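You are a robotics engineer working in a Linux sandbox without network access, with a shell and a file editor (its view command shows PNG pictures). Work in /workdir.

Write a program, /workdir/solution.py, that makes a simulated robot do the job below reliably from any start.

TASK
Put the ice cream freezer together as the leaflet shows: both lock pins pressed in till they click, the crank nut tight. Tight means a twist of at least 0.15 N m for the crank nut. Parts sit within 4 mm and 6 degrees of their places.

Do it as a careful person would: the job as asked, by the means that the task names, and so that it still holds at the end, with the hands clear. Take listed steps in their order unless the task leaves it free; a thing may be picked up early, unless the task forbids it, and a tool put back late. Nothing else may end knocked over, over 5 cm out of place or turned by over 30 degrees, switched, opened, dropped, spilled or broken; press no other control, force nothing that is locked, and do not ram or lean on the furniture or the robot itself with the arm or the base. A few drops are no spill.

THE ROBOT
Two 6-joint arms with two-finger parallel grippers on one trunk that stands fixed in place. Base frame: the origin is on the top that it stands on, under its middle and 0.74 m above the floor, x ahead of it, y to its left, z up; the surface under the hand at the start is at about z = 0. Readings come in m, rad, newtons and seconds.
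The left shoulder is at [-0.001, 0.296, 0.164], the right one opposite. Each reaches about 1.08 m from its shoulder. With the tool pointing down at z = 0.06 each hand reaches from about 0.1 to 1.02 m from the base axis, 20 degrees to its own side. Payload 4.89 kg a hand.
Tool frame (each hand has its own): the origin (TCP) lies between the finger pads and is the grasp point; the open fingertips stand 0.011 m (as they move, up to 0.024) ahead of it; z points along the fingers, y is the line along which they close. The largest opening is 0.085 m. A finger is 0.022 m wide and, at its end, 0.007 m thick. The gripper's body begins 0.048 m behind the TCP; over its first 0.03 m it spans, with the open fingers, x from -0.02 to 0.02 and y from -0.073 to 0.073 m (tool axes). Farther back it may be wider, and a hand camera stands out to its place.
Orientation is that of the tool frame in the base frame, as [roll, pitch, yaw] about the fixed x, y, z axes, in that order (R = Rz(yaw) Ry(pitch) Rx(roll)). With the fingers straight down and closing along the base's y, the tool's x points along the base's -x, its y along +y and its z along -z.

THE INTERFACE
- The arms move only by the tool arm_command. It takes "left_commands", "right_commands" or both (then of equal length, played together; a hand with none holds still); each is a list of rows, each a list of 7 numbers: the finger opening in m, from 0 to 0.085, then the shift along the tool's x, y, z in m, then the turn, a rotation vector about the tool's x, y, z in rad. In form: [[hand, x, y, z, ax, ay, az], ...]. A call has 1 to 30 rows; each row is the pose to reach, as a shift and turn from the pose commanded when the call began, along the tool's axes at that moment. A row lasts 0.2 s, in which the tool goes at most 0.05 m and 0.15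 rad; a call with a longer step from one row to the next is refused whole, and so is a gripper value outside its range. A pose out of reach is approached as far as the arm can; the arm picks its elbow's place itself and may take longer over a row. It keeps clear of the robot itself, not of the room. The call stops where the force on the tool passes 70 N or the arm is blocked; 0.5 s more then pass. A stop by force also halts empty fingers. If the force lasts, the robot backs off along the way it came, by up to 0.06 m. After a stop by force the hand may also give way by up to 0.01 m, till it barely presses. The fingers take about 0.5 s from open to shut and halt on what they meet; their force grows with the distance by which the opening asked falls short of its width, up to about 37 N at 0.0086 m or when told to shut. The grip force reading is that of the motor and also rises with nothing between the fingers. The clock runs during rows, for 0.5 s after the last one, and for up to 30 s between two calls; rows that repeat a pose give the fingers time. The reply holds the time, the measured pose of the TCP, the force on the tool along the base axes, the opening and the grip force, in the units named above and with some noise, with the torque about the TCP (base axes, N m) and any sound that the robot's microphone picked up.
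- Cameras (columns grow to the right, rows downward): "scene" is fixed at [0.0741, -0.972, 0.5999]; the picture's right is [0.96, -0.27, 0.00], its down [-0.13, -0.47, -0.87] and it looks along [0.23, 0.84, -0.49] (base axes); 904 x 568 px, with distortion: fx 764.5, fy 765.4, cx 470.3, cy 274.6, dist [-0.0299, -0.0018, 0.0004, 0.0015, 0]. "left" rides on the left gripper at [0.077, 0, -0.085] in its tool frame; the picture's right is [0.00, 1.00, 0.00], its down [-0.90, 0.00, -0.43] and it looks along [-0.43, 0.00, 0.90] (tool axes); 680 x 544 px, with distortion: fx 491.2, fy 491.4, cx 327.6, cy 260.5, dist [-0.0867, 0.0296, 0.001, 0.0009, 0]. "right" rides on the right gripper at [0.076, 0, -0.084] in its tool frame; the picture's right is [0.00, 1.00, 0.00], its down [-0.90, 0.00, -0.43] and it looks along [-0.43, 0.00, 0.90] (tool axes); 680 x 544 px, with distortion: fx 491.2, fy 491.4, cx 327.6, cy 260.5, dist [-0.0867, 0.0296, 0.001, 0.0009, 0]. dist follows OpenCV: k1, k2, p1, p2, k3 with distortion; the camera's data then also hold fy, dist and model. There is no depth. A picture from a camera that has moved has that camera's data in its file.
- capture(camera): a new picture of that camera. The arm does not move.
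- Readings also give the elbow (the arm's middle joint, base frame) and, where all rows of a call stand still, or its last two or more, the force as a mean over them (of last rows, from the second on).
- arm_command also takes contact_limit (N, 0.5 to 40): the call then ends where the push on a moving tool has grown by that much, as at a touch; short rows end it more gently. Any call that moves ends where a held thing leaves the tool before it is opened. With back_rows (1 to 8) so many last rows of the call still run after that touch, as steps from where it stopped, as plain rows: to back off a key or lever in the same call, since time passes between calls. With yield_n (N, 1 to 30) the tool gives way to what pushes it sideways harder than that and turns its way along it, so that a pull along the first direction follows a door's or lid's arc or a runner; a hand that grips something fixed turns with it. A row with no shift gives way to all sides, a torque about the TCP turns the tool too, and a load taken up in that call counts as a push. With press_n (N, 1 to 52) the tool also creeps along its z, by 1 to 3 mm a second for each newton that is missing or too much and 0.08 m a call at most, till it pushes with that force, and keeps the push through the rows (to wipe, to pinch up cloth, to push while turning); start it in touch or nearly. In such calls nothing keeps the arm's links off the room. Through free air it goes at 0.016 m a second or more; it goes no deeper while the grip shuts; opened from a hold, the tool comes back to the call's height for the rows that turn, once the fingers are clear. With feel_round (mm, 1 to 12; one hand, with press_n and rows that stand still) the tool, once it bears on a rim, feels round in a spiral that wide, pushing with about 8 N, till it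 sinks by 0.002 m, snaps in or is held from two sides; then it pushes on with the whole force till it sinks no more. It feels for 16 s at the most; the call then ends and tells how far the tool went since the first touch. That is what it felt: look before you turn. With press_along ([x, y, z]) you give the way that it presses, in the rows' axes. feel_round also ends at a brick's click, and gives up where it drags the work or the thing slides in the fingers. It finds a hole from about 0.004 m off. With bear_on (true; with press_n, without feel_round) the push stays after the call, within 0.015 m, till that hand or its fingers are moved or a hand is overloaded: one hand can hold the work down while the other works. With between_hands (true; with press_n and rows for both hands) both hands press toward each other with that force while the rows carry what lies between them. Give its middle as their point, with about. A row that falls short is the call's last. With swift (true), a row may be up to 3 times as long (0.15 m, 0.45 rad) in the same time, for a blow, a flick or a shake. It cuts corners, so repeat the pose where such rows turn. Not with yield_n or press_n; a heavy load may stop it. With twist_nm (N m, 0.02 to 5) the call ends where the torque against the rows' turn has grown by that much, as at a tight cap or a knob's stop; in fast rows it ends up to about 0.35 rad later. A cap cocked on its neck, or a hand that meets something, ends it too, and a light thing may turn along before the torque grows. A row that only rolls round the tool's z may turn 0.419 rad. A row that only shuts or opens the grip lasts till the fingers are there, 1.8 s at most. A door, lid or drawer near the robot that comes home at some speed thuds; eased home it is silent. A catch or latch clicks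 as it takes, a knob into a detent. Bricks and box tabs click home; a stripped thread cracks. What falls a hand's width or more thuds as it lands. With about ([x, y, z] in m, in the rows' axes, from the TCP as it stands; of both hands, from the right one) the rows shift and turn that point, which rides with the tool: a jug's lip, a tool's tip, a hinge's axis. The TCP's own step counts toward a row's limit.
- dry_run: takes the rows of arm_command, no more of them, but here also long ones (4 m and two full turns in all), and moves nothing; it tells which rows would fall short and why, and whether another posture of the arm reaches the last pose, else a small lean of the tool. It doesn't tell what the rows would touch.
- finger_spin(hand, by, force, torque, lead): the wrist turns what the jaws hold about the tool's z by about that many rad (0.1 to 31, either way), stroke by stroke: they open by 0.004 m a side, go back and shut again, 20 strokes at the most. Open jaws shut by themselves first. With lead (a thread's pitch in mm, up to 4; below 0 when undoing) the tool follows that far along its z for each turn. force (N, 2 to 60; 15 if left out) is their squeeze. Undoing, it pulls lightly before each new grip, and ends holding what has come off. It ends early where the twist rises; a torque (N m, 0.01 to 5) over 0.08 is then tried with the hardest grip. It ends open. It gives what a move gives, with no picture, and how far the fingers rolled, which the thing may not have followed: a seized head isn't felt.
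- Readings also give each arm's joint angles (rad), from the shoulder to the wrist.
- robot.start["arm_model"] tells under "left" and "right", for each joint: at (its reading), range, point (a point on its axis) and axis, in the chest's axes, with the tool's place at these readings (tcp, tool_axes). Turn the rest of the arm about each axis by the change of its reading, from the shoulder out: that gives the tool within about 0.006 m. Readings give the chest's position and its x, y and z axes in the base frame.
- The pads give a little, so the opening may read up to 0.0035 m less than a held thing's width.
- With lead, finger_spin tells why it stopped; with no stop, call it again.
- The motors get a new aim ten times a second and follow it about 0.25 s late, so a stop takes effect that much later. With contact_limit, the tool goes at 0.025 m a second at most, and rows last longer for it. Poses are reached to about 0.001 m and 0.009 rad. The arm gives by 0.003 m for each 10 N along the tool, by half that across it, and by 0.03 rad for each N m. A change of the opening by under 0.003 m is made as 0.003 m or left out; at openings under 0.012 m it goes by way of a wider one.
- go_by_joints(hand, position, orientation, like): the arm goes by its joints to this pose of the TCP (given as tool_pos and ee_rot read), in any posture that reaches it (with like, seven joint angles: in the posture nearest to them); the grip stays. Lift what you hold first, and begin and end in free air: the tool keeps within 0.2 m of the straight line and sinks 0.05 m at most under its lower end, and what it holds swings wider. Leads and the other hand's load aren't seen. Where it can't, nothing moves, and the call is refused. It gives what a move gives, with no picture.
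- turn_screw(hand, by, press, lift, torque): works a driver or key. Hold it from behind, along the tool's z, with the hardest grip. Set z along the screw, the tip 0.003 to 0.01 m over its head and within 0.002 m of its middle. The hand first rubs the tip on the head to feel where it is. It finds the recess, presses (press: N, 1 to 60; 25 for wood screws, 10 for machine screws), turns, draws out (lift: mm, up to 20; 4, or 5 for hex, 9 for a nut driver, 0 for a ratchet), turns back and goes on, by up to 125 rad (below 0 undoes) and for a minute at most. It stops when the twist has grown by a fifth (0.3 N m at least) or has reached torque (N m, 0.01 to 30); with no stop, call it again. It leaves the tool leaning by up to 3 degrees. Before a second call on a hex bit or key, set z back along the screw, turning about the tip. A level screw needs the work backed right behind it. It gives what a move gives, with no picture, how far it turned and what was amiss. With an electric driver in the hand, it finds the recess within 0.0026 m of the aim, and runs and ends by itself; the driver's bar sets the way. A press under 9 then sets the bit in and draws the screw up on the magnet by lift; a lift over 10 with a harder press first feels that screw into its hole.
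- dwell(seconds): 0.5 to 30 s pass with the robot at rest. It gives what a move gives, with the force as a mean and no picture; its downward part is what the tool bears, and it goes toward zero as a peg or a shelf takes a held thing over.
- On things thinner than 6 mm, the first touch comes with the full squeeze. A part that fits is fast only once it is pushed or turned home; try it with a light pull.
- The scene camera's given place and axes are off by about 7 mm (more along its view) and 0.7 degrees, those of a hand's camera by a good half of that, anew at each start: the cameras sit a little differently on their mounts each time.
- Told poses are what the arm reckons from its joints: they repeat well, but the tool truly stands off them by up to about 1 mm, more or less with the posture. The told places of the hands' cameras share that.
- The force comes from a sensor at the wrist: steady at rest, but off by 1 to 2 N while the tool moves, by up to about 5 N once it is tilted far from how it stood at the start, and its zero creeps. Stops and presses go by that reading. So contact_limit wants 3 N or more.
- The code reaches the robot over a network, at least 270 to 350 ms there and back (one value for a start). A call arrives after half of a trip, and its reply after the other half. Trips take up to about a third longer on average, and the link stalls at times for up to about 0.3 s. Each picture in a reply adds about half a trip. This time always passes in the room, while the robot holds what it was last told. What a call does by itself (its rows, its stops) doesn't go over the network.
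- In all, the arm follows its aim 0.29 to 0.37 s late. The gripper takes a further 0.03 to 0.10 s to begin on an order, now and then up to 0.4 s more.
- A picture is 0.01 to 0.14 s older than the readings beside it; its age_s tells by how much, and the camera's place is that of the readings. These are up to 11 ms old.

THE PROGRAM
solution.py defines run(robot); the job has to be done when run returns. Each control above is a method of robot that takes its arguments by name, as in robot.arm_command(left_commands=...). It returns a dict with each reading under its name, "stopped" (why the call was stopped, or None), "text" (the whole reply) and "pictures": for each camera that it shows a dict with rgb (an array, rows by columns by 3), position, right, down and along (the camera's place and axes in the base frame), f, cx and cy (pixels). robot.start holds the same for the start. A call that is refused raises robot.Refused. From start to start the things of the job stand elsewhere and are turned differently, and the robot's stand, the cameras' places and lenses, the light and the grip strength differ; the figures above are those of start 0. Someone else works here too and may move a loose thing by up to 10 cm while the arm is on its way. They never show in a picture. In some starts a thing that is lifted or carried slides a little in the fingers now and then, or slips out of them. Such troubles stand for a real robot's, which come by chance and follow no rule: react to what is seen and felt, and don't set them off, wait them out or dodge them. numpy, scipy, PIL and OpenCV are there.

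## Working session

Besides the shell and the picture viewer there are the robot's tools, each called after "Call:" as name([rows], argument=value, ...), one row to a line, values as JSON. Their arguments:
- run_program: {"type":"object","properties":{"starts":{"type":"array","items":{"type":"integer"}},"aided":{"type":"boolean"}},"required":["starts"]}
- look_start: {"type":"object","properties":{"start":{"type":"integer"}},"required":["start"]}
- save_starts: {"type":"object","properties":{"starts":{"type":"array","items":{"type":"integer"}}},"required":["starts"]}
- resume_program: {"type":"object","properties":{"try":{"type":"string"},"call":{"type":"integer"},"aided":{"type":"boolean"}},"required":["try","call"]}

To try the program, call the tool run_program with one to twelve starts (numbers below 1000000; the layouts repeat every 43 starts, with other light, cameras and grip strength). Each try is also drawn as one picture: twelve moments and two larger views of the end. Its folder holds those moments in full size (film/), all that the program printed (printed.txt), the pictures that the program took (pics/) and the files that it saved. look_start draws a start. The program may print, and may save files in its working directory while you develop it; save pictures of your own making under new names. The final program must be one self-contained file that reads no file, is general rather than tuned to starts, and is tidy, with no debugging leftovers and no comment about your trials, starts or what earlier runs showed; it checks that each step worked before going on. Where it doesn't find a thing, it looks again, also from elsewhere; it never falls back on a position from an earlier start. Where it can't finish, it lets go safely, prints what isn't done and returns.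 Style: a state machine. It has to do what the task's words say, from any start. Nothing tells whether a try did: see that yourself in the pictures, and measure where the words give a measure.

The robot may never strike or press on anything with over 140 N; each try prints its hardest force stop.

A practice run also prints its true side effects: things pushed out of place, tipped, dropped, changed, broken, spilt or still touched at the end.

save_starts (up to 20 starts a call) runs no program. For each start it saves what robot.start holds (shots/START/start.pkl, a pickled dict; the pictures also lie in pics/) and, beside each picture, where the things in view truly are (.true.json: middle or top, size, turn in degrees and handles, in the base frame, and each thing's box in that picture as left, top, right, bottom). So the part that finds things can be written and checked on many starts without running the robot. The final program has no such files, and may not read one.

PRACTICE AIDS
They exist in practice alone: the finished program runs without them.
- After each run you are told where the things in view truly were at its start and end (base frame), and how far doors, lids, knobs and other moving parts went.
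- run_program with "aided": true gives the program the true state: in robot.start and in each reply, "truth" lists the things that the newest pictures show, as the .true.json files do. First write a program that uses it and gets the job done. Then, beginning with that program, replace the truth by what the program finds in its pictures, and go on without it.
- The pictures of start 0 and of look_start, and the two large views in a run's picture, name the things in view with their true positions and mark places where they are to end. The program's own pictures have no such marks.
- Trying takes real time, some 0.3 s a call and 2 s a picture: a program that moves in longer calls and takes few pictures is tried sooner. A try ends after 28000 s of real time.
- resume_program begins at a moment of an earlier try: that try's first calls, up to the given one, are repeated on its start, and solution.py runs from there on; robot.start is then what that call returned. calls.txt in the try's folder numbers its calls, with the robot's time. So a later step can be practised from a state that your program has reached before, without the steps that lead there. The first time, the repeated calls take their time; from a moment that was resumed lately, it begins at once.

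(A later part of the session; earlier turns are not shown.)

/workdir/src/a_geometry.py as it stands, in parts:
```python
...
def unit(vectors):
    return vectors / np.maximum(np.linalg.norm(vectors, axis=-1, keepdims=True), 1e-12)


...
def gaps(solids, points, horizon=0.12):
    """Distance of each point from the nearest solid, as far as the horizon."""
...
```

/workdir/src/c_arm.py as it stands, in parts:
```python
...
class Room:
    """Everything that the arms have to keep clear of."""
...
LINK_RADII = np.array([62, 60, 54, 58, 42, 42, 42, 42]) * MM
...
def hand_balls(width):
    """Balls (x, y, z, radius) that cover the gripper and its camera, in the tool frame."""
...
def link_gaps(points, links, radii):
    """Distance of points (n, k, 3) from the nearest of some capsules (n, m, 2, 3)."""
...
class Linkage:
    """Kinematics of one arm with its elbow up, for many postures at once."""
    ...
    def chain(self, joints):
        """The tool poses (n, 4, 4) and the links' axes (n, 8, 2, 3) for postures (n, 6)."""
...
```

```bash
cd /workdir && cat dev/probe.py; ls runs/022_start3
```

```text
def run(robot):
    import pickle
    st=robot.start; rng=np.random.default_rng(0); out=[]
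    def tool(r,h):
        T=np.eye(4); T[:3,:3]=Rotation.from_euler('xyz',r[h+'_ee_rot']).as_matrix(); T[:3,3]=r[h+'_tool_pos']; return T
    K={h:Linkage(st,h) for h in('left','right')}
    Q={h:np.delete(st[h+'_joint angles'],2) for h in K}
    for h in K: print(np.abs(K[h].chain(Q[h])[0][0]-tool(st,h)).max(), K[h].solve(tool(st,h))-Q[h])
    n=0
    while n<330:
        h=('left','right')[n%2]; k=K[h]; kind=n%3
        yaw=rng.uniform(-np.pi,np.pi); tilt=rng.choice([0,0,rng.uniform(-.8,1.05)])
        if kind<2 or n%2:
            a=-k.side*rng.uniform(-.6,1.5); r=rng.uniform(.1,.24); p=k.shoulder*(1,1,0)+[r*np.cos(a),r*np.sin(a),rng.choice([.025,.04,rng.uniform(.03,.35)])]
        elif n%4: p=np.array([rng.uniform(0,.14),rng.uniform(-.12,.12),rng.uniform(.03,.35)])
        else: p=tool(st,'right' if h=='left' else 'left')[:3,3]+rng.uniform(-.25,.25,3)*(1,1,.5)
        T=shift(*p)@yawed(yaw)@pitched(tilt)@HAND_DOWN; q=k.solve(T)[0]
        if np.isnan(q).any(): continue
        n+=1
        s=1-(1-np.arange(1,31)/30)**2; qs=Q[h]+(q-Q[h])*s[:,None]; Ts=k.chain(qs)[0]; T0=tool(st,h); w=float(rng.choice([.085,.04]))
        rows=[[w,*map(float,(inverse(T0)@t)[:3,3]),*map(float,turn_of(inverse(T0)@t))] for t in Ts]
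        try: r=robot.dry_run(**{h+'_commands':rows}); txt=r['text']
        except robot.Refused as e: txt='REFUSED '+str(e)
        out.append((h,qs,w,txt))
    pickle.dump((out,st),open('probe.pkl','wb'))
calls.txt
film
film.png
pics
printed.txt
probe.pkl
solution.py
```

```bash
cd /workdir && cat > dev/lib.py <<'EOF'
import glob, os
_src = ''.join(open(f).read() for f in sorted(glob.glob('/workdir/src/[a-z]_*.py')))
open('/tmp/_lib_src.py','w').write(_src)
exec(compile(_src, '/tmp/_lib_src.py', 'exec'))
EOF
python - <<'EOF'
import pickle, collections, re
out, st = pickle.load(open('/workdir/runs/022_start3/probe.pkl','rb'))
c = collections.Counter(re.sub(r'[-\d.]+','#',o[3]) for o in out)
for k,v in c.most_common(): print(v, k[:600]); print()
for o in out[:8]: print(o[3]); print()
EOF
```

```text
205 every row is in reach

7 left hand would fall short: row #, #, #, #, #, #, #, # (row #: the arm would meet the robot's body; short by # m and # rad; no clear posture reaches the last pose from here; it does with the tool turned by [#, #, #] rad about the base axes)

5 right hand would fall short: row #, #, #, #, #, #, #, #, #, #, #, #, # (row #: the arm would meet the robot's body; short by # m and # rad; no clear posture reaches the last pose from here; it does with the tool turned by [#, #, #] rad about the base axes)

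5 left hand would fall short: row #, #, #, #, #, #, #, #, # (row #: joint # at its end (# is at the shoulder); short by # m and # rad; another posture of the arm reaches the last pose)

5 right hand would fall short: row #, #, #, #, #, #, #, #, #, #, # (row #: the arm would meet the robot's body; short by # m and # rad; no clear posture reaches the last pose from here; it does with the tool turned by [#, #, #] rad about the base axes)

4 left hand would fall short: row #, #, #, #, #, #, #, #, #, #, # (row #: the arm would meet the robot's body; short by # m and # rad; no clear posture reaches the last pose from here; it does with the tool turned by [#, #, #] rad about the base axes)

4 right hand would fall short: row #, #, #, #, #, #, # (row #: the arm would meet the robot's body; short by # m and # rad; no clear posture reaches the last pose from here; it does with the tool turned by [#, #, #] rad about the base axes)

4 right hand would fall short: row #, #, #, #, #, #, #, #, #, #, #, # (row #: the arm would meet the robot's body; short by # m and # rad; no clear posture reaches the last pose from here; it does with the tool turned by [#, #, #] rad about the base axes)

4 right hand would fall short: row #, #, #, #, #, #, #, #, #, #, #, #, #, # (row #: the arm would meet the robot's body; short by # m and # rad; no clear posture reaches the last pose from here; it does with the tool turned by [#, #, #] rad about the base axes)

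4 right hand would fall short: row #, #, #, # (row #: the arm would meet the robot's body; short by # m and # rad; no clear posture reaches the last pose from here; it does with the tool turned by [#, #, #] rad about the base axes)

4 right hand would fall short: row #, #, #, #, #, #, #, # (row #: the arm would meet the robot's body; short by # m and # rad; no clear posture reaches the last pose from here; it does with the tool turned by [#, #, #] rad about the base axes)

4 left hand would fall short: row #, #, # (row #: the arm would meet the robot's body; short by # m and # rad; no clear posture reaches the last pose from here; it does with the tool turned by [#, #, #] rad about the base axes)

3 left hand would fall short: row #, #, #, #, # (row #: the arm would meet the robot's body; short by # m and # rad; no clear posture reaches the last pose from here; it does with the tool turned by [#, #, #] rad about the base axes)

3 left hand would fall short: row #, #, #, #, #, #, #, # (row #: the arm would meet the robot's body; short by # m and # rad; no clear posture reaches the last pose from here)

3 right hand would fall short: row #, #, #, #, # (row #: the arm would meet the robot's body; short by # m and # rad; no clear posture reaches the last pose from here; it does with the tool turned by [#, #, #] rad about the base axes)

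3 left hand would fall short: row #, # (row #: the arm would meet the robot's body; short by # m and # rad; no clear posture reaches the last pose from here; it does with the tool turned by [#, #, #] rad about the base axes)

3 right hand would fall short: row #, #, #, #, #, #, #, #, # (row #: the arm would meet the robot's body; short by # m and # rad; no clear posture reaches the last pose from here; it does with the tool turned by [#, #, #] rad about the base axes)

3 right hand would fall short: row #, #, # (row #: the arm would meet the robot's body; short by # m and # rad; no clear posture reaches the last pose from here; it does with the tool turned by [#, #, #] rad about the base axes)

2 left hand would fall short: row #, #, #, #, #, #, #, #, #, #, #, # (row #: the arm would meet the robot's body; short by # m and # rad; no clear posture reaches the last pose from here; it does with the tool turned by [#, #, #] rad about the base axes)

2 left hand would fall short: row #, #, #, #, #, #, #, #, #, #, #, #, #, # (row #: the arm would meet the robot's body; short by # m and # rad; no clear posture reaches the last pose from here; it does with the tool turned by [#, #, #] rad about the base axes)

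2 right hand would fall short: row #, #, #, #, #, #, #, #, #, #, #, #, #, #, #, # (row #: the arm would meet the robot's body; short by # m and # rad; no clear posture reaches the last pose from here; it does with the tool turned by [#, #, #] rad about the base axes)

2 left hand would fall short: row #, #, #, # (row #: the arm would meet the robot's body; short by # m and # rad; no clear posture reaches the last pose from here; it does with the tool turned by [#, #, #] rad about the base axes)

2 left hand would fall short: row #, #, #, # (row #: the arm would meet the robot's body; short by # m and # rad; another posture of the arm reaches the last pose)

2 right hand would fall short: row #, #, #, #, #, #, #, #, #, #, #, #, #, #, #, #, #, # (row #: the arm would meet the robot's body; short by # m and # rad; no clear posture reaches the last pose from here; it does with the tool turned by [#, #, #] rad about the base axes)

2 right hand would fall short: row #, #, #, #, #, #, #, #, #, #, #, #, #, #, # (row #: the arm would meet the robot's body; short by # m and # rad; no clear posture reaches the last pose from here; it does with the tool turned by [#, #, #] rad about the base axes)

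2 right hand would fall short: row #, # (row #: the arm would meet the robot's body; short by # m and # rad; no clear posture reaches the last pose from here; it does with the tool turned by [#, #, #] rad about the base axes)

2 left hand would fall short: row #, #, #, #, #, #, #, #, #, #, #, #, #, #, # (row #: the arm would meet the other arm; short by # m and # rad; another posture of the arm reaches the last pose)

1 right hand would fall short: row #, #, #, # (row #: joint # at its end (# is at the shoulder); short by # m and # rad; no clear posture reaches the last pose from here; it does with the tool turned by [#, #, #] rad about the base axes)

1 left hand would fall short: row #, #, #, #, #, #, #, #, #, #, #, #, #, #, # (row #: the arm would meet the robot's body; short by # m and # rad; no clear posture reaches the last pose from here; it does with the tool turned by [#, #, #] rad about the base axes)

1 left hand would fall short: row #, #, #, #, #, #, #, #, #, #, #, #, # (row #: the arm would meet the other arm; short by # m and # rad; no clear posture reaches the last pose from here; it does with the tool turned by [#, #, #] rad about the base axes)

1 left hand would fall short: row #, #, #, #, #, #, #, # (row #: the arm would meet the other arm; short by # m and # rad; no clear posture reaches the last pose from here; it does with the tool turned by [#, #, #] rad about the base axes)

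1 left hand would fall short: row #, #, #, #, #, #, #, #, # (row #: the arm would meet the robot's body; short by # m and # rad; no clear posture reaches the last pose from here; it does with the tool turned by [#, #, #] rad about the base axes)

1 left hand would fall short: row #, #, #, #, #, #, #, #, #, #, # (row #: joint # at its end (# is at the shoulder); short by # m and # rad; another posture of the arm reaches the last pose)

1 left hand would fall short: row #, #, #, #, #, #, #, #, #, #, #, #, # (row #: joint # at its end (# is at the shoulder); short by # m and # rad; another posture of the arm reaches the last pose)

1 right hand would fall short: row #, #, #, #, #, #, #, #, #, #, #, # (row #: joint # at its end (# is at the shoulder); short by # m and # rad; another posture of the arm reaches the last pose)

1 right hand would fall short: row #, #, #, # (row #: joint # at its end (# is at the shoulder); short by # m and # rad; another posture of the arm reaches the last pose)

1 right hand would fall short: row #, #, #, #, #, #, #, #, #, #, #, #, # (row #: joint # at its end (# is at the shoulder); short by # m and # rad; another posture of the arm reaches the last pose)

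1 right hand would fall short: row #, #, #, #, #, #, #, #, #, #, #, #, #, #, #, #, #, #, #, # (row #: the arm would meet the robot's body; short by # m and # rad; no clear posture reaches the last pose from here; it does with the tool turned by [#, #, #] rad about the base axes)

1 left hand would fall short: row # (row #: the arm would meet the robot's body; short by # m and # rad; another posture of the arm reaches the last pose)

1 right hand would fall short: row #, #, #, #, #, #, #, # (row #: joint # at its end (# is at the shoulder); short by # m and # rad; no clear posture reaches the last pose from here; it does with the tool turned by [#, #, #] rad about the base axes)

1 left hand would fall short: row #, #, #, #, #, #, #, #, #, #, #, #, #, # (row #: the arm would meet the robot's body; short by # m and # rad; no clear posture reaches the last pose from here)

1 right hand would fall short: row #, #, #, #, #, #, #, # (row #: joint # at its end (# is at the shoulder); short by # m and # rad; another posture of the arm reaches the last pose)

1 left hand would fall short: row #, #, #, # (row #: joint # at its end (# is at the shoulder); short by # m and # rad; another posture of the arm reaches the last pose)

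1 left hand would fall short: row #, #, #, #, #, #, #, #, #, #, #, #, #, #, #, #, # (row #: the arm would meet the robot's body; short by # m and # rad; no clear posture reaches the last pose from here; it does with the tool turned by [#, #, #] rad about the base axes)

1 right hand would fall short: row #, #, #, #, #, #, #, #, #, #, #, #, #, #, #, # (row #: the arm would meet the robot's body; short by # m and # rad; no clear posture reaches the last pose from here)

1 left hand would fall short: row #, #, #, #, #, # (row #: the arm would meet the robot's body; short by # m and # rad; no clear posture reaches the last pose from here; it does with the tool turned by [#, #, #] rad about the base axes)

1 left hand would fall short: row #, #, #, #, #, #, #, #, #, #, #, #, #, #, #, # (row #: joint # at its end (# is at the shoulder); short by # m and # rad; another posture of the arm reaches the last pose)

1 left hand would fall short: row # (row #: the arm would meet the robot's body; short by # m and # rad; no clear posture reaches the last pose from here; it does with the tool turned by [#, #, #] rad about the base axes)

1 left hand would fall short: row #, #, #, #, #, #, #, #, #, #, # (row #: the arm would meet the other arm; short by # m and # rad; another posture of the arm reaches the last pose)

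1 right hand would fall short: row #, #, #, #, #, #, #, #, #, #, #, #, #, #, #, #, # (row #: the arm would meet the robot's body; short by # m and # rad; no clear posture reaches the last pose from here; it does with the tool turned by [#, #, #] rad about the base axes)

1 left hand would fall short: row #, #, #, #, #, #, #, #, #, #, #, #, #, #, #, # (row #: the arm would meet the robot's body; short by # m and # rad; no clear posture reaches the last pose from here)

1 right hand would fall short: row #, #, #, #, #, #, #, #, #, #, #, # (row #: the arm would meet the robot's body; short by # m and # rad; another posture of the arm reaches the last pose)

1 left hand would fall short: row #, #, #, #, #, #, #, #, #, #, #, #, # (row #: the arm would meet the robot's body; short by # m and # rad; no clear posture reaches the last pose from here; it does with the tool turned by [#, #, #] rad about the base axes)

1 left hand would fall short: row #, #, #, #, #, #, #, #, #, # (row #: the arm would meet the robot's body; short by # m and # rad; no clear posture reaches the last pose from here; it does with the tool turned by [#, #, #] rad about the base axes)

1 left hand would fall short: row #, #, #, #, #, #, #, #, #, #, #, #, #, # (row #: joint # at its end (# is at the shoulder); short by # m and # rad; another posture of the arm reaches the last pose)

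1 right hand would fall short: row #, #, #, #, #, #, #, #, #, #, #, #, #, #, #, #, #, #, # (row #: the arm would meet the robot's body; short by # m and # rad; no clear posture reaches the last pose from here; it does with the tool turned by [#, #, #] rad about the base axes)

1 left hand would fall short: row #, #, #, #, # (row #: the arm would meet the robot's body; short by # m and # rad; another posture of the arm reaches the last pose)

1 right hand would fall short: row #, #, #, #, #, #, #, #, #, #, #, #, #, # (row #: the arm would meet the robot's body; short by # m and # rad; no clear posture reaches the last pose from here)

1 right hand would fall short: row #, #, #, #, #, # (row #: the arm would meet the robot's body; short by # m and # rad; no clear posture reaches the last pose from here; it does with the tool turned by [#, #, #] rad about the base axes)

1 right hand would fall short: row #, #, #, #, #, #, #, #, #, #, # (row #: joint # at its end (# is at the shoulder); short by # m and # rad; another posture of the arm reaches the last pose)

1 left hand would fall short: row #, #, #, #, #, #, #, #, #, #, #, # (row #: the arm would meet the robot's body; short by # m and # rad; another posture of the arm reaches the last pose)

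1 left hand would fall short: row #, #, #, #, #, #, #, #, #, #, #, #, # (row #: the arm would meet the robot's body; short by # m and # rad; no clear posture reaches the last pose from here)

1 right hand would fall short: row # (row #: the arm would meet the robot's body; short by # m and # rad; another posture of the arm reaches the last pose)

1 right hand would fall short: row #, #, #, #, #, #, #, #, #, # (row #: the arm would meet the robot's body; short by # m and # rad; no clear posture reaches the last pose from here; it does with the tool turned by [#, #, #] rad about the base axes)

1 left hand would fall short: row #, #, #, #, #, #, #, #, # (row #: the arm would meet the robot's body; short by # m and # rad; another posture of the arm reaches the last pose)

1 left hand would fall short: row #, #, #, #, #, #, #, #, #, #, # (row #: the arm would meet the other arm; short by # m and # rad; no clear posture reaches the last pose from here; it does with the tool turned by [#, #, #] rad about the base axes)

every row is in reach

every row is in reach

every row is in reach

every row is in reach

every row is in reach

right hand would fall short: row 18, 19, 20, 21, 22, 23, 24, 25, 26, 27, 28, 29, 30 (row 18: the arm would meet the robot's body; short by 0.007 m and 0.052 rad; no clear posture reaches the last pose from here; it does with the tool turned by [-0.035, 0.454, 0.244] rad about the base axes)

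left hand would fall short: row 23, 24, 25, 26, 27, 28, 29, 30 (row 23: the arm would meet the robot's body; short by 0.006 m and 0.017 rad; no clear posture reaches the last pose from here; it does with the tool turned by [-0.209, -0.14, 0.0] rad about the base axes)

every row is in reach
```

```bash
cd /workdir && cat > dev/probe_an.py <<'EOF'
import sys; sys.path.insert(0,'/workdir/dev')
from lib import *
import pickle, re
out, st = pickle.load(open('/workdir/runs/022_start3/probe.pkl','rb'))
K={h:Linkage(st,h) for h in('left','right')}
Q={h:np.delete(st[h+'_joint angles'],2) for h in K}
ok=[];bad=[]
for h,qs,w,txt in out:
    k=K[h]; tools,links=k.chain(qs); b=hand_balls(w)
    pts=np.einsum('nij,kj->nki',tools[:,:3,:3],b[:,:3])+tools[:,None,:3,3]
    own=np.stack([(link_gaps(pts,links[:,i:i+1],LINK_RADII[i:i+1])-b[:,3]).min(1) for i in range(6)],1)
    # wrist links against base links
    wp=np.concatenate([links[:,i,0][:,None]*(1-s)+links[:,i,1][:,None]*s for i in (5,6,7) for s in (0,.5,1)],1)
    wr=np.stack([(link_gaps(wp,links[:,i:i+1],LINK_RADII[i:i+1])-.042).min(1) for i in range(3)],1)
    pole=(gaps(Room.POLE,pts)-b[:,3]).min(1)
    m=re.search(r'\(row (\d+): ([^;]*); short by ([\d.]+) m and ([\d.]+)',txt)
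    n=int(m.group(1))-1 if m else 30
    G=np.c_[own,wr,pole]
    if n>0: ok.append((G[:n].min(), G[:n].min(0).argmin()))
    if m: bad.append((m.group(2)[:30],G[n].min(),G[n].argmin(),G[max(n-1,0)].min(),m.group(3),m.group(4),h,np.round(qs[n],2),np.round(tools[n,:3,3],3)))
ok=np.array(ok)
for i in range(10):
    v=np.sort(ok[ok[:,1]==i,0]); print('ok link',i,len(v),np.round(v[:10]*1000).astype(int))
for i in range(10):
    v=np.sort([b[1] for b in bad if b[2]==i and 'body' in b[0]])[::-1]; print('bad link',i,len(v),np.round(np.array(v)*1000).astype(int))
for b in bad:
    if 'body' in b[0] and b[1]>.03: print(b)
print([ (b[0][:8],b[7]) for b in bad if 'joint' in b[0]][:8])
print(K['left'].limits)
EOF
python dev/probe_an.py
```

```text
ok link 0 3 [37 47 48]
ok link 1 106 [-14  -5   0   1   3   4   4   5   6   6]
ok link 2 4 [-13  21  52  59]
ok link 3 0 []
ok link 4 2 [24 31]
ok link 5 165 [-6 -3 -2  8  8 19 20 22 22 23]
ok link 6 27 [32 32 32 32 32 32 32 32 33 33]
ok link 7 0 []
ok link 8 1 [55]
ok link 9 22 [-27 -20 -17  -2   0   1   3   6  13  14]
bad link 0 0 []
bad link 1 0 []
bad link 2 0 []
bad link 3 0 []
bad link 4 0 []
bad link 5 0 []
bad link 6 0 []
bad link 7 0 []
bad link 8 0 []
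bad link 9 0 []
[('joint 6 ', array([ 0.7 ,  0.71,  0.62,  1.33,  1.57, -2.46])), ('joint 6 ', array([-1.1 , -0.98,  2.3 ,  1.32,  1.57,  2.06])), ('joint 6 ', array([ 0.8 ,  0.23,  1.18,  1.83,  1.83, -2.42])), ('joint 6 ', array([ 0.66, -0.78,  2.52,  1.74,  1.57, -2.52])), ('joint 6 ', array([ 1.17, -0.37,  1.91,  1.73,  1.73, -2.  ])), ('joint 6 ', array([-1.35, -0.99,  2.  ,  1.02,  1.57,  1.83])), ('joint 6 ', array([ 1.23,  0.13,  1.97,  2.1 ,  1.57, -1.95])), ('joint 6 ', array([-1.04, -0.84,  2.5 ,  1.66,  1.57,  2.12]))]
[[-2.89706  2.89706]
 [-1.58806  1.88477]
 [ 0.4      2.79234]
 [-1.08192  4.69475]
 [ 0.4      2.7    ]
 [-2.98433  2.98433]]
```

```bash
cd /workdir && sed -i 's/m.group(2)\[:30\]/m.group(2)/; /print(\[ (b\[0\]/d; /limits/d' dev/probe_an.py && python dev/probe_an.py | cut -c1-260
```

```text
ok link 0 3 [37 47 48]
ok link 1 106 [-14  -5   0   1   3   4   4   5   6   6]
ok link 2 4 [-13  21  52  59]
ok link 3 0 []
ok link 4 2 [24 31]
ok link 5 165 [-6 -3 -2  8  8 19 20 22 22 23]
ok link 6 27 [32 32 32 32 32 32 32 32 33 33]
ok link 7 0 []
ok link 8 1 [55]
ok link 9 22 [-27 -20 -17  -2   0   1   3   6  13  14]
bad link 0 0 []
bad link 1 70 [ 72  72  68  60  51  47  47  45  40  37  37  35  35  32  31  30  28  28
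  27  27  27  26  25  25  24  24  23  22  22  22  22  21  21  20  19  19
  18  17  17  17  16  16  15  14  14  14  14  13  13  13  10   9   9   8
   8   5   4   3   0   0   0   0  -2  -3  -3  -4  -5  -5  -9 -23]
bad link 2 2 [ 19 -15]
bad link 3 0 []
bad link 4 0 []
bad link 5 8 [76 66 66 65 64 64 64 21]
bad link 6 11 [31 31 30 30 30 30 30 30 30 30 30]
bad link 7 0 []
bad link 8 0 []
bad link 9 11 [ 78  78  78  78  78  51  21   5  -8  -9 -23]
("the arm would meet the robot's body", np.float64(0.06589450996919965), np.int64(5), np.float64(0.0656756335527445), '0.006', '0.017', 'left', array([-1.23, -0.97,  2.08,  1.12,  1.57, -0.67]), array([0.221, 0.471, 0.336]))
("the arm would meet the robot's body", np.float64(0.06801920923500154), np.int64(1), np.float64(0.07440132370999453), '0.008', '0.052', 'right', array([-0.94, -0.95,  2.32,  1.37,  1.57,  0.81]), array([ 0.251, -0.453,  0.249]))
("the arm would meet the robot's body", np.float64(0.03033659161245371), np.int64(1), np.float64(0.03455951245688264), '0.007', '0.0', 'left', array([-0.98, -0.82,  2.67,  1.81,  1.7 , -1.22]), array([0.232, 0.492, 0.101]))
("the arm would meet the robot's body", np.float64(0.07172392863574698), np.int64(1), np.float64(0.0745921844975432), '0.007', '0.052', 'right', array([-0.92, -0.94,  2.3 ,  1.36,  1.57,  0.72]), array([ 0.251, -0.45 ,  0.253]))
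("the arm would meet the robot's body", np.float64(0.047282808266909546), np.int64(1), np.float64(0.06564005171499365), '0.005', '0.0', 'left', array([-1.21, -0.96,  2.34,  1.38,  1.57, -1.35]), array([0.234, 0.501, 0.239]))
("the arm would meet the robot's body", np.float64(0.0306250177803428), np.int64(6), np.float64(0.033895562856946705), '0.004', '0.0', 'right', array([ 0.43, -0.54,  2.78,  2.24,  1.57,  1.41]), array([ 0.176, -0.22 ,  0.043]))
("the arm would meet the robot's body", np.float64(0.030116790356855695), np.int64(6), np.float64(0.031973272893757516), '0.004', '0.017', 'left', array([ 0.12, -0.52,  2.78,  2.26,  1.57, -1.98]), array([0.233, 0.264, 0.04 ]))
("the arm would meet the robot's body", np.float64(0.05080366730216592), np.int64(9), np.float64(0.05360665866571158), '0.002', '3.107', 'left', array([ 1.26, -0.28,  2.03,  1.75,  1.57, -1.89]), array([0.046, 0.03 , 0.262]))
("the arm would meet the robot's body", np.float64(0.05138134781239884), np.int64(1), np.float64(0.06495055295085314), '0.018', '0.175', 'right', array([-0.75, -0.97,  2.41,  1.45,  1.57,  1.78]), array([ 0.253, -0.416,  0.212]))
("the arm would meet the robot's body", np.float64(0.07172609109949521), np.int64(1), np.float64(0.07799999999999999), '0.008', '3.002', 'right', array([-1.08, -0.27,  2.45,  1.67,  1.67,  2.17]), array([ 0.239, -0.524,  0.089]))
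("the arm would meet the robot's body", np.float64(0.06416206894791437), np.int64(5), np.float64(0.06378665558926083), '0.004', '0.017', 'right', array([-0.94, -0.94,  2.21,  1.27,  1.57,  0.21]), array([ 0.246, -0.447,  0.287]))
("the arm would meet the robot's body", np.float64(0.07799999999999999), np.int64(9), np.float64(0.07799999999999999), '0.008', '3.718', 'left', array([-0.55, -0.02,  2.45,  1.77,  1.74,  2.65]), array([0.263, 0.437, 0.043]))
("the arm would meet the robot's body", np.float64(0.03062682935916683), np.int64(1), np.float64(0.037027653126651405), '0.007', '0.017', 'right', array([-1.17, -0.88,  2.62,  1.71,  1.36, -1.53]), array([ 0.29 , -0.488,  0.131]))
("the arm would meet the robot's body", np.float64(0.030344806449155694), np.int64(6), np.float64(0.03344722773433426), '0.004', '0.017', 'left', array([ 0.72, -0.53,  2.78,  2.25,  1.57, -1.02]), array([0.114, 0.194, 0.042]))
("the arm would meet the robot's body", np.float64(0.06613068997718474), np.int64(5), np.float64(0.06591871521478726), '0.006', '0.017', 'right', array([-1.14, -1.  ,  1.99,  0.98,  1.57, -0.69]), array([ 0.21 , -0.425,  0.367]))
("the arm would meet the robot's body", np.float64(0.04741709585141288), np.int64(1), np.float64(0.06950589150175676), '0.02', '0.052', 'left', array([-0.89, -0.97,  2.34,  1.37,  1.57, -2.01]), array([0.249, 0.44 , 0.241]))
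("the arm would meet the robot's body", np.float64(0.06031915360895376), np.int64(1), np.float64(0.0683046237054799), '0.008', '0.0', 'left', array([-1.16, -0.98,  2.26,  1.28,  1.57, -1.  ]), array([0.231, 0.479, 0.27 ]))
("the arm would meet the robot's body", np.float64(0.03659030269068111), np.int64(1), np.float64(0.043745486628839904), '0.008', '0.035', 'right', array([-0.4 , -1.02,  2.42,  1.4 ,  1.57, -1.61]), array([ 0.227, -0.345,  0.21 ]))
("the arm would meet the robot's body", np.float64(0.07583640848899584), np.int64(5), np.float64(0.07538169793781258), '0.005', '0.052', 'right', array([-0.77, -0.92,  2.03,  1.11,  1.57,  0.74]), array([ 0.234, -0.403,  0.353]))
("the arm would meet the robot's body", np.float64(0.039768312613738935), np.int64(1), np.float64(0.05346759520779895), '0.012', '0.052', 'left', array([-0.7 , -1.1 ,  2.27,  1.17,  1.57, -2.4 ]), array([0.21 , 0.371, 0.266]))
("the arm would meet the robot's body", np.float64(0.030123646797305982), np.int64(6), np.float64(0.03151482025595307), '0.005', '0.017', 'right', array([ 0.64, -0.52,  2.78,  2.26,  1.57,  1.78]), array([ 0.133, -0.198,  0.04 ]))
("the arm would meet the robot's body", np.float64(0.06402947178532956), np.int64(5), np.float64(0.06371806570083816), '0.015', '0.105', 'right', array([-1.2 , -1.01,  2.13,  1.16,  1.59,  0.2 ]), array([ 0.217, -0.467,  0.324]))
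("the arm would meet the robot's body", np.float64(0.030382063649095882), np.int64(6), np.float64(0.0327067803878291), '0.004', '0.0', 'right', array([ 0.2 , -0.53,  2.78,  2.26,  1.57, -0.72]), array([ 0.22 , -0.251,  0.041]))
("the arm would meet the robot's body", np.float64(0.06494009484144442), np.int64(5), np.float64(0.06462548275718191), '0.004', '0.0', 'left', array([-0.94, -0.94,  2.14,  1.19,  1.57, -0.58]), array([0.239, 0.439, 0.316]))
("the arm would meet the robot's body", np.float64(0.03041525117146663), np.int64(6), np.float64(0.03368749399903615), '0.004', '0.017', 'right', array([ 0.24, -0.54,  2.78,  2.24,  1.57, -1.22]), array([ 0.211, -0.245,  0.043]))
("the arm would meet the robot's body", np.float64(0.07799999999999999), np.int64(9), np.float64(0.07799999999999999), '0.007', '0.052', 'left', array([-0.96, -0.95,  2.17,  1.22,  1.57,  1.54]), array([0.24 , 0.443, 0.304]))
("the arm would meet the robot's body", np.float64(0.035266877858666175), np.int64(1), np.float64(0.0427105234844496), '0.008', '0.07', 'right', array([-0.97, -0.94,  2.54,  1.6 ,  1.57,  1.9 ]), array([ 0.254, -0.466,  0.16 ]))
("the arm would meet the robot's body", np.float64(0.03548119719028766), np.int64(1), np.float64(0.03623329006040541), '0.01', '5.847', 'right', array([-0.73, -0.9 ,  2.65,  1.75,  1.57,  2.46]), array([ 0.264, -0.422,  0.117]))
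("the arm would meet the robot's body", np.float64(0.036733318178286685), np.int64(1), np.float64(0.04008976790532227), '0.007', '0.035', 'right', array([-0.65, -0.71,  2.74,  1.8 ,  1.49, -2.71]), array([ 0.246, -0.369,  0.054]))
("the arm would meet the robot's body", np.float64(0.03190949624891839), np.int64(1), np.float64(0.04319188647117047), '0.005', '0.035', 'right', array([-0.61, -0.99,  2.5 ,  1.51,  1.57,  1.16]), array([ 0.249, -0.388,  0.18 ]))
("the arm would meet the robot's body", np.float64(0.030832397268531465), np.int64(6), np.float64(0.03222112387642854), '0.003', '0.017', 'right', array([-0.4 , -0.51,  2.78,  2.27,  1.57, -2.51]), array([ 0.289, -0.37 ,  0.04 ]))
("the arm would meet the robot's body", np.float64(0.07799999999999999), np.int64(9), np.float64(0.07799999999999999), '0.008', '0.035', 'left', array([-0.82, -0.93,  2.1 ,  1.17,  1.57, -2.29]), array([0.24 , 0.417, 0.33 ]))
("the arm would meet the robot's body", np.float64(0.07799999999999999), np.int64(9), np.float64(0.07799999999999999), '0.008', '3.595', 'left', array([-0.87, -0.76,  2.  ,  1.  ,  1.67,  2.31]), array([0.22 , 0.439, 0.342]))
("the arm would meet the robot's body", np.float64(0.07799999999999999), np.int64(9), np.float64(0.07799999999999999), '0.005', '3.683', 'right', array([-1.12, -0.71,  2.09,  1.07,  1.7 ,  2.1 ]), array([ 0.209, -0.493,  0.304]))
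("the arm would meet the robot's body", np.float64(0.03041829187457249), np.int64(6), np.float64(0.03369051010259939), '0.005', '0.017', 'right', array([ 0.59, -0.54,  2.78,  2.24,  1.57, -1.5 ]), array([ 0.142, -0.204,  0.043]))
("the arm would meet the robot's body", np.float64(0.044811304658749745), np.int64(1), np.float64(0.05464393102352075), '0.007', '0.052', 'right', array([-0.99, -0.95,  2.34,  1.35,  1.77,  1.39]), array([ 0.203, -0.483,  0.241]))
("the arm would meet the robot's body", np.float64(0.06363320911195064), np.int64(5), np.float64(0.06355830899187456), '0.007', '0.017', 'left', array([-1.16, -1.  ,  2.04,  1.05,  1.57, -0.39]), array([0.216, 0.442, 0.349]))
```

```bash
cd /workdir && cat > dev/probe_an.py <<'EOF'
import sys; sys.path.insert(0,'/workdir/dev')
from lib import *
import pickle, re
out, st = pickle.load(open('/workdir/runs/022_start3/probe.pkl','rb'))
K={h:Linkage(st,h) for h in('left','right')}
Q={h:np.delete(st[h+'_joint angles'],2) for h in K}
ok=[];bad=[]
names='own0 own1 own2 own3 own4 own5 wr0 wr1 wr2 pole lpole other'.split()
for h,qs,w,txt in out:
    k=K[h]; tools,links=k.chain(qs); b=hand_balls(w)
    pts=np.einsum('nij,kj->nki',tools[:,:3,:3],b[:,:3])+tools[:,None,:3,3]
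    own=np.stack([(link_gaps(pts,links[:,i:i+1],LINK_RADII[i:i+1])-b[:,3]).min(1) for i in range(6)],1)
    own[:,5]+=.05
    wp=np.concatenate([links[:,i,0][:,None]*(1-s)+links[:,i,1][:,None]*s for i in (5,6,7) for s in (0,.5,1)],1)
    wr=np.stack([(link_gaps(wp,links[:,i:i+1],LINK_RADII[i:i+1])-.042).min(1) for i in range(3)],1)
    pole=(gaps(Room.POLE,pts,.3)-b[:,3]).min(1)
    S=np.linspace(0,1,12)
    lp=np.concatenate([links[:,i,0][:,None]*(1-s)+links[:,i,1][:,None]*s for i in range(1,8) for s in S],1); lr=np.repeat(LINK_RADII[1:],12)
    lpole=(gaps(Room.POLE[:3],lp,.3)-lr).min(1)
    o='right' if h=='left' else 'left'
    ot,ol=K[o].chain(Q[o])
    allp=np.concatenate([lp,pts],1); allr=np.r_[lr,b[:,3]]
    other=(link_gaps(allp,ol,LINK_RADII)-allr).min(1)
    m=re.search(r'\(row (\d+): ([^;]*); short by ([\d.]+) m and ([\d.]+)',txt)
    n=int(m.group(1))-1 if m else 30
    G=np.c_[own,wr,pole,lpole,other]
    if n>0: ok.append(G[:n].min(0))
    if m and float(m.group(4))<1 and 'joint' not in m.group(2): bad.append((m.group(2)[-10:],G[n].min(),G[n].argmin(),m.group(3),m.group(4),h,np.round(qs[n],2),np.round(tools[n,:3,3],3),np.round(links[n,3,1],3)))
ok=np.array(ok)
for i in range(12):
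    print(names[i],'ok',np.round(np.sort(ok[:,i])[:14]*1000).astype(int), 'bad',np.round(np.sort([b[1] for b in bad if b[2]==i])[::-1]*1000).astype(int).tolist())
for b in bad:
    if b[1]>.031: print(b[0],round(b[1]*1000),names[b[2]],*b[3:])
EOF
python dev/probe_an.py | cut -c1-330
```

```text
own0 ok [ 6  8 16 20 21 22 25 27 31 32 34 36 36 37] bad []
own1 ok [-14  -5   0   1   3   4   4   5   6   6   6   7   8   9] bad [37, 37, 32, 31, 30, 28, 28, 27, 27, 25, 25, 24, 24, 23, 22, 22, 22, 22, 21, 21, 20, 19, 19, 17, 17, 17, 16, 16, 15, 14, 14, 14, 14, 13, 13, 10, 9, 9, 8, 8, 5, 4, 3, 0, 0, 0, 0, -2, -3, -3, -4, -5, -5, -9, -23]
own2 ok [-13  10  10  12  13  13  14  14  14  15  15  16  18  18] bad [19, -15]
own3 ok [204 217 227 229 243 252 260 265 272 276 276 278 278 279] bad []
own4 ok [-4 -2  1  8 10 20 21 22 23 24 25 25 25 31] bad []
own5 ok [44 47 48 58 58 69 70 72 72 73 73 73 81 82] bad []
wr0 ok [32 32 32 32 32 32 32 32 32 33 33 33 33 33] bad [31, 31, 30, 30, 30, 30, 30, 30, 30, 30, 30]
wr1 ok [39 42 43 43 43 43 43 43 43 44 44 44 44 44] bad []
wr2 ok [32 33 34 34 35 35 35 35 35 35 35 35 35 36] bad []
pole ok [-27 -20 -17  -2   0   1   3   6  13  14  16  16  19  26] bad [-8, -9, -23]
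lpole ok [1 1 1 2 2 5 5 6 6 6 7 7 7 8] bad [17, 17, 16, 14, 12, 11, 9, 9, 5, 5, 4, 2, 2, 2, 1, 1, 1, 0, -1, -1, -1, -4, -13, -20]
other ok [-42 -22  -5  -1   5   7  15  24  29  30  30  33  34  36] bad [18, -5, -10, -14, -28]
bot's body 37 own1 0.008 0.035 right [-0.4  -1.02  2.42  1.4   1.57 -1.61] [ 0.227 -0.345  0.21 ] [-0.215 -0.142  0.385]
bot's body 37 own1 0.007 0.035 right [-0.65 -0.71  2.74  1.8   1.49 -2.71] [ 0.246 -0.369  0.054] [-0.072 -0.134  0.485]
bot's body 32 own1 0.005 0.035 right [-0.61 -0.99  2.5   1.51  1.57  1.16] [ 0.249 -0.388  0.18 ] [-0.147 -0.096  0.398]
```

```bash
cd /workdir && cat > dev/probe_an2.py <<'EOF'
import sys; sys.path.insert(0,'/workdir/dev')
from lib import *
import pickle, re
out, st = pickle.load(open('/workdir/runs/022_start3/probe.pkl','rb'))
K={h:Linkage(st,h) for h in('left','right')}
rows=[]
for h,qs,w,txt in out:
    k=K[h]; tools,links=k.chain(qs); b=hand_balls(w)
    pts=np.einsum('nij,kj->nki',tools[:,:3,:3],b[:,:3])+tools[:,None,:3,3]
    g=link_gaps(pts,links[:,1:2],LINK_RADII[1:2])-b[:,3]
    m=re.search(r'\(row (\d+): ([^;]*); short by ([\d.]+) m and ([\d.]+)',txt)
    n=int(m.group(1))-1 if m else 30
    def desc(i):
        j=g[i].argmin(); a=links[i,1,0]; e=unit(links[i,1,1]-a); d=pts[i,j]-a
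        return (round(g[i].min()*1000), np.round(b[j]*1000).astype(int).tolist(), 'along',round(d@e*1000),'dz',round(d[2]*1000), w)
    if n>0 and g[:n].min()<.02: rows.append(('ok',)+desc(g[:n].min(1).argmin()))
    if m and float(m.group(4))<1 and 'joint' not in m.group(2) and g[n].min()<.04: rows.append(('BAD',)+desc(n)+(m.group(3),))
rows.sort(key=lambda r:(r[2][0]>40, r[2][2]<-45,r[1]))
for r in rows: print(*r)
EOF
python dev/probe_an2.py | cut -c1-330 | awk 'NR%1==0' | head -120
```

```text
BAD 5 [11, 50, 11, 0] along 58 dz 51 0.085 0.011
BAD 8 [11, 28, 23, 0] along 134 dz 39 0.04 0.007
BAD 8 [11, -28, 23, 0] along 89 dz 50 0.04 0.012
BAD 9 [11, -28, 23, 0] along 121 dz 32 0.04 0.006
BAD 9 [11, -50, 11, 0] along 46 dz 37 0.085 0.008
BAD 13 [11, -50, 11, 0] along 63 dz 68 0.085 0.004
BAD 13 [-13, 68, -40, 8] along 89 dz 23 0.085 0.016
ok 13 [11, -28, 23, 0] along 121 dz 35 0.04
BAD 13 [11, 28, 23, 0] along 112 dz -16 0.04 0.009
ok 14 [11, -50, 11, 0] along 46 dz 42 0.085
BAD 14 [-11, -50, 11, 0] along 56 dz 73 0.085 0.004
BAD 14 [-13, 68, -40, 8] along 10 dz 15 0.085 0.003
BAD 14 [11, 50, 11, 0] along 65 dz 16 0.085 0.005
BAD 15 [11, 28, 23, 0] along 123 dz 2 0.04 0.007
BAD 16 [-11, 28, 23, 0] along 142 dz 70 0.04 0.004
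BAD 16 [11, -42, 11, 0] along 135 dz 11 0.085 0.009
ok 17 [11, 28, 23, 0] along 132 dz 45 0.04
ok 17 [11, -50, 11, 0] along 63 dz 70 0.085
BAD 17 [-11, -50, 11, 0] along 76 dz 21 0.085 0.012
BAD 17 [-11, -50, 11, 0] along 101 dz 67 0.085 0.009
BAD 17 [-13, -68, -40, 8] along 99 dz 22 0.085 0.015
ok 18 [11, 50, 11, 0] along 57 dz 61 0.085
ok 18 [-13, 68, -40, 8] along 10 dz 18 0.085
BAD 19 [7, -51, -2, 5] along 128 dz 21 0.085 0.008
BAD 19 [-11, 28, 23, 0] along 75 dz 23 0.04 0.004
BAD 21 [11, 50, 11, 0] along 100 dz 51 0.085 0.005
BAD 22 [-11, 50, 11, 0] along 81 dz 28 0.085 0.006
BAD 22 [11, -28, 23, 0] along 97 dz 58 0.04 0.006
BAD 22 [-13, 68, -40, 8] along 104 dz 32 0.085 0.008
BAD 23 [11, 28, 23, 0] along 111 dz 38 0.04 0.004
BAD 24 [13, 68, -40, 8] along 95 dz 2 0.085 0.006
BAD 24 [13, -68, -40, 8] along 101 dz 61 0.085 0.006
BAD 25 [-11, 28, 23, 0] along 94 dz 52 0.04 0.005
BAD 25 [11, -50, 11, 0] along 78 dz -37 0.085 0.005
BAD 26 [-11, 42, 11, 0] along 121 dz 72 0.085 0.006
BAD 27 [13, -46, -28, 8] along 79 dz 7 0.04 0.005
BAD 27 [11, -28, 23, 0] along 106 dz 33 0.04 0.005
BAD 28 [13, 46, -28, 8] along 125 dz 21 0.04 0.005
BAD 32 [13, -46, -28, 8] along 90 dz 45 0.04 0.005
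BAD 35 [-13, -46, -28, 8] along 99 dz 24 0.04 0.008
BAD 37 [-7, 28, 10, 5] along 102 dz 36 0.04 0.008
BAD 40 [-11, -50, 11, 0] along 67 dz 91 0.085 0.012
BAD 30 [0, -58, -74, 14] along 94 dz 10 0.04 0.007
BAD 31 [0, 52, -51, 14] along 138 dz 19 0.04 0.007
BAD 37 [0, 0, -92, 42] along 108 dz -20 0.04 0.007
BAD 39 [0, 0, -92, 42] along 96 dz -3 0.04 0.004
BAD -23 [85, 0, -102, 36] along 35 dz 25 0.085 0.013
ok -14 [85, 0, -102, 36] along 36 dz 31 0.085
BAD -9 [85, 0, -102, 36] along 80 dz 47 0.04 0.014
ok -5 [85, 0, -102, 36] along 15 dz 8 0.085
BAD -5 [85, 0, -102, 36] along 139 dz 10 0.085 0.008
BAD -5 [85, 0, -102, 36] along 61 dz -3 0.04 0.006
BAD -4 [85, 0, -102, 36] along 127 dz 30 0.04 0.009
BAD -3 [85, 0, -102, 36] along 92 dz 93 0.04 0.014
BAD -3 [85, 0, -102, 36] along 39 dz 71 0.085 0.011
BAD -2 [85, 0, -102, 36] along 100 dz 3 0.04 0.007
BAD 0 [85, 0, -102, 36] along 130 dz 13 0.085 0.005
BAD 0 [85, 0, -102, 36] along 133 dz 76 0.085 0.006
ok 0 [85, 0, -102, 36] along 61 dz 0 0.04
BAD 0 [85, 0, -102, 36] along 77 dz 40 0.04 0.007
BAD 0 [85, 0, -102, 36] along 126 dz 62 0.04 0.006
ok 1 [85, 0, -102, 36] along 138 dz 14 0.085
ok 3 [85, 0, -102, 36] along 133 dz 79 0.085
BAD 3 [85, 0, -102, 36] along 90 dz 38 0.04 0.004
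ok 4 [85, 0, -102, 36] along 81 dz 56 0.04
BAD 4 [85, 0, -102, 36] along 90 dz 8 0.04 0.007
ok 4 [85, 0, -102, 36] along 99 dz 6 0.04
ok 5 [85, 0, -102, 36] along 129 dz 15 0.085
ok 6 [85, 0, -102, 36] along 153 dz 7 0.04
ok 6 [85, 0, -102, 36] along 125 dz 38 0.04
ok 6 [85, 0, -102, 36] along 41 dz 79 0.085
ok 7 [85, 0, -102, 36] along 125 dz 70 0.04
ok 8 [85, 0, -102, 36] along 90 dz 9 0.04
ok 9 [85, 0, -102, 36] along 92 dz 104 0.04
ok 9 [85, 0, -102, 36] along 32 dz 7 0.04
ok 10 [85, 0, -102, 36] along 26 dz -8 0.085
BAD 10 [85, 0, -102, 36] along 88 dz -19 0.04 0.004
ok 11 [85, 0, -102, 36] along 65 dz 53 0.085
ok 12 [85, 0, -102, 36] along 88 dz -16 0.04
ok 12 [85, 0, -102, 36] along 153 dz -8 0.04
ok 12 [85, 0, -102, 36] along 90 dz 42 0.04
ok 13 [85, 0, -102, 36] along 77 dz 48 0.04
BAD 14 [85, 0, -102, 36] along 3 dz 13 0.04 0.004
ok 15 [85, 0, -102, 36] along -9 dz -6 0.04
ok 17 [85, 0, -102, 36] along 3 dz 15 0.04
BAD 18 [85, 0, -102, 36] along 72 dz 98 0.085 0.008
ok 19 [85, 0, -102, 36] along 142 dz 61 0.04
ok 20 [85, 0, -102, 36] along 128 dz 9 0.085
BAD 20 [85, 0, -102, 36] along 104 dz -27 0.085 0.003
BAD 21 [85, 0, -102, 36] along 57 dz -20 0.04 0.003
BAD 22 [85, 0, -102, 36] along 26 dz 67 0.04 0.008
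BAD 26 [85, 0, -102, 36] along 144 dz 96 0.04 0.003
BAD 27 [85, 0, -102, 36] along 24 dz 63 0.04 0.008
BAD 28 [85, 0, -102, 36] along 26 dz 93 0.04 0.006
BAD 32 [85, 0, -102, 36] along 40 dz -20 0.04 0.004
```

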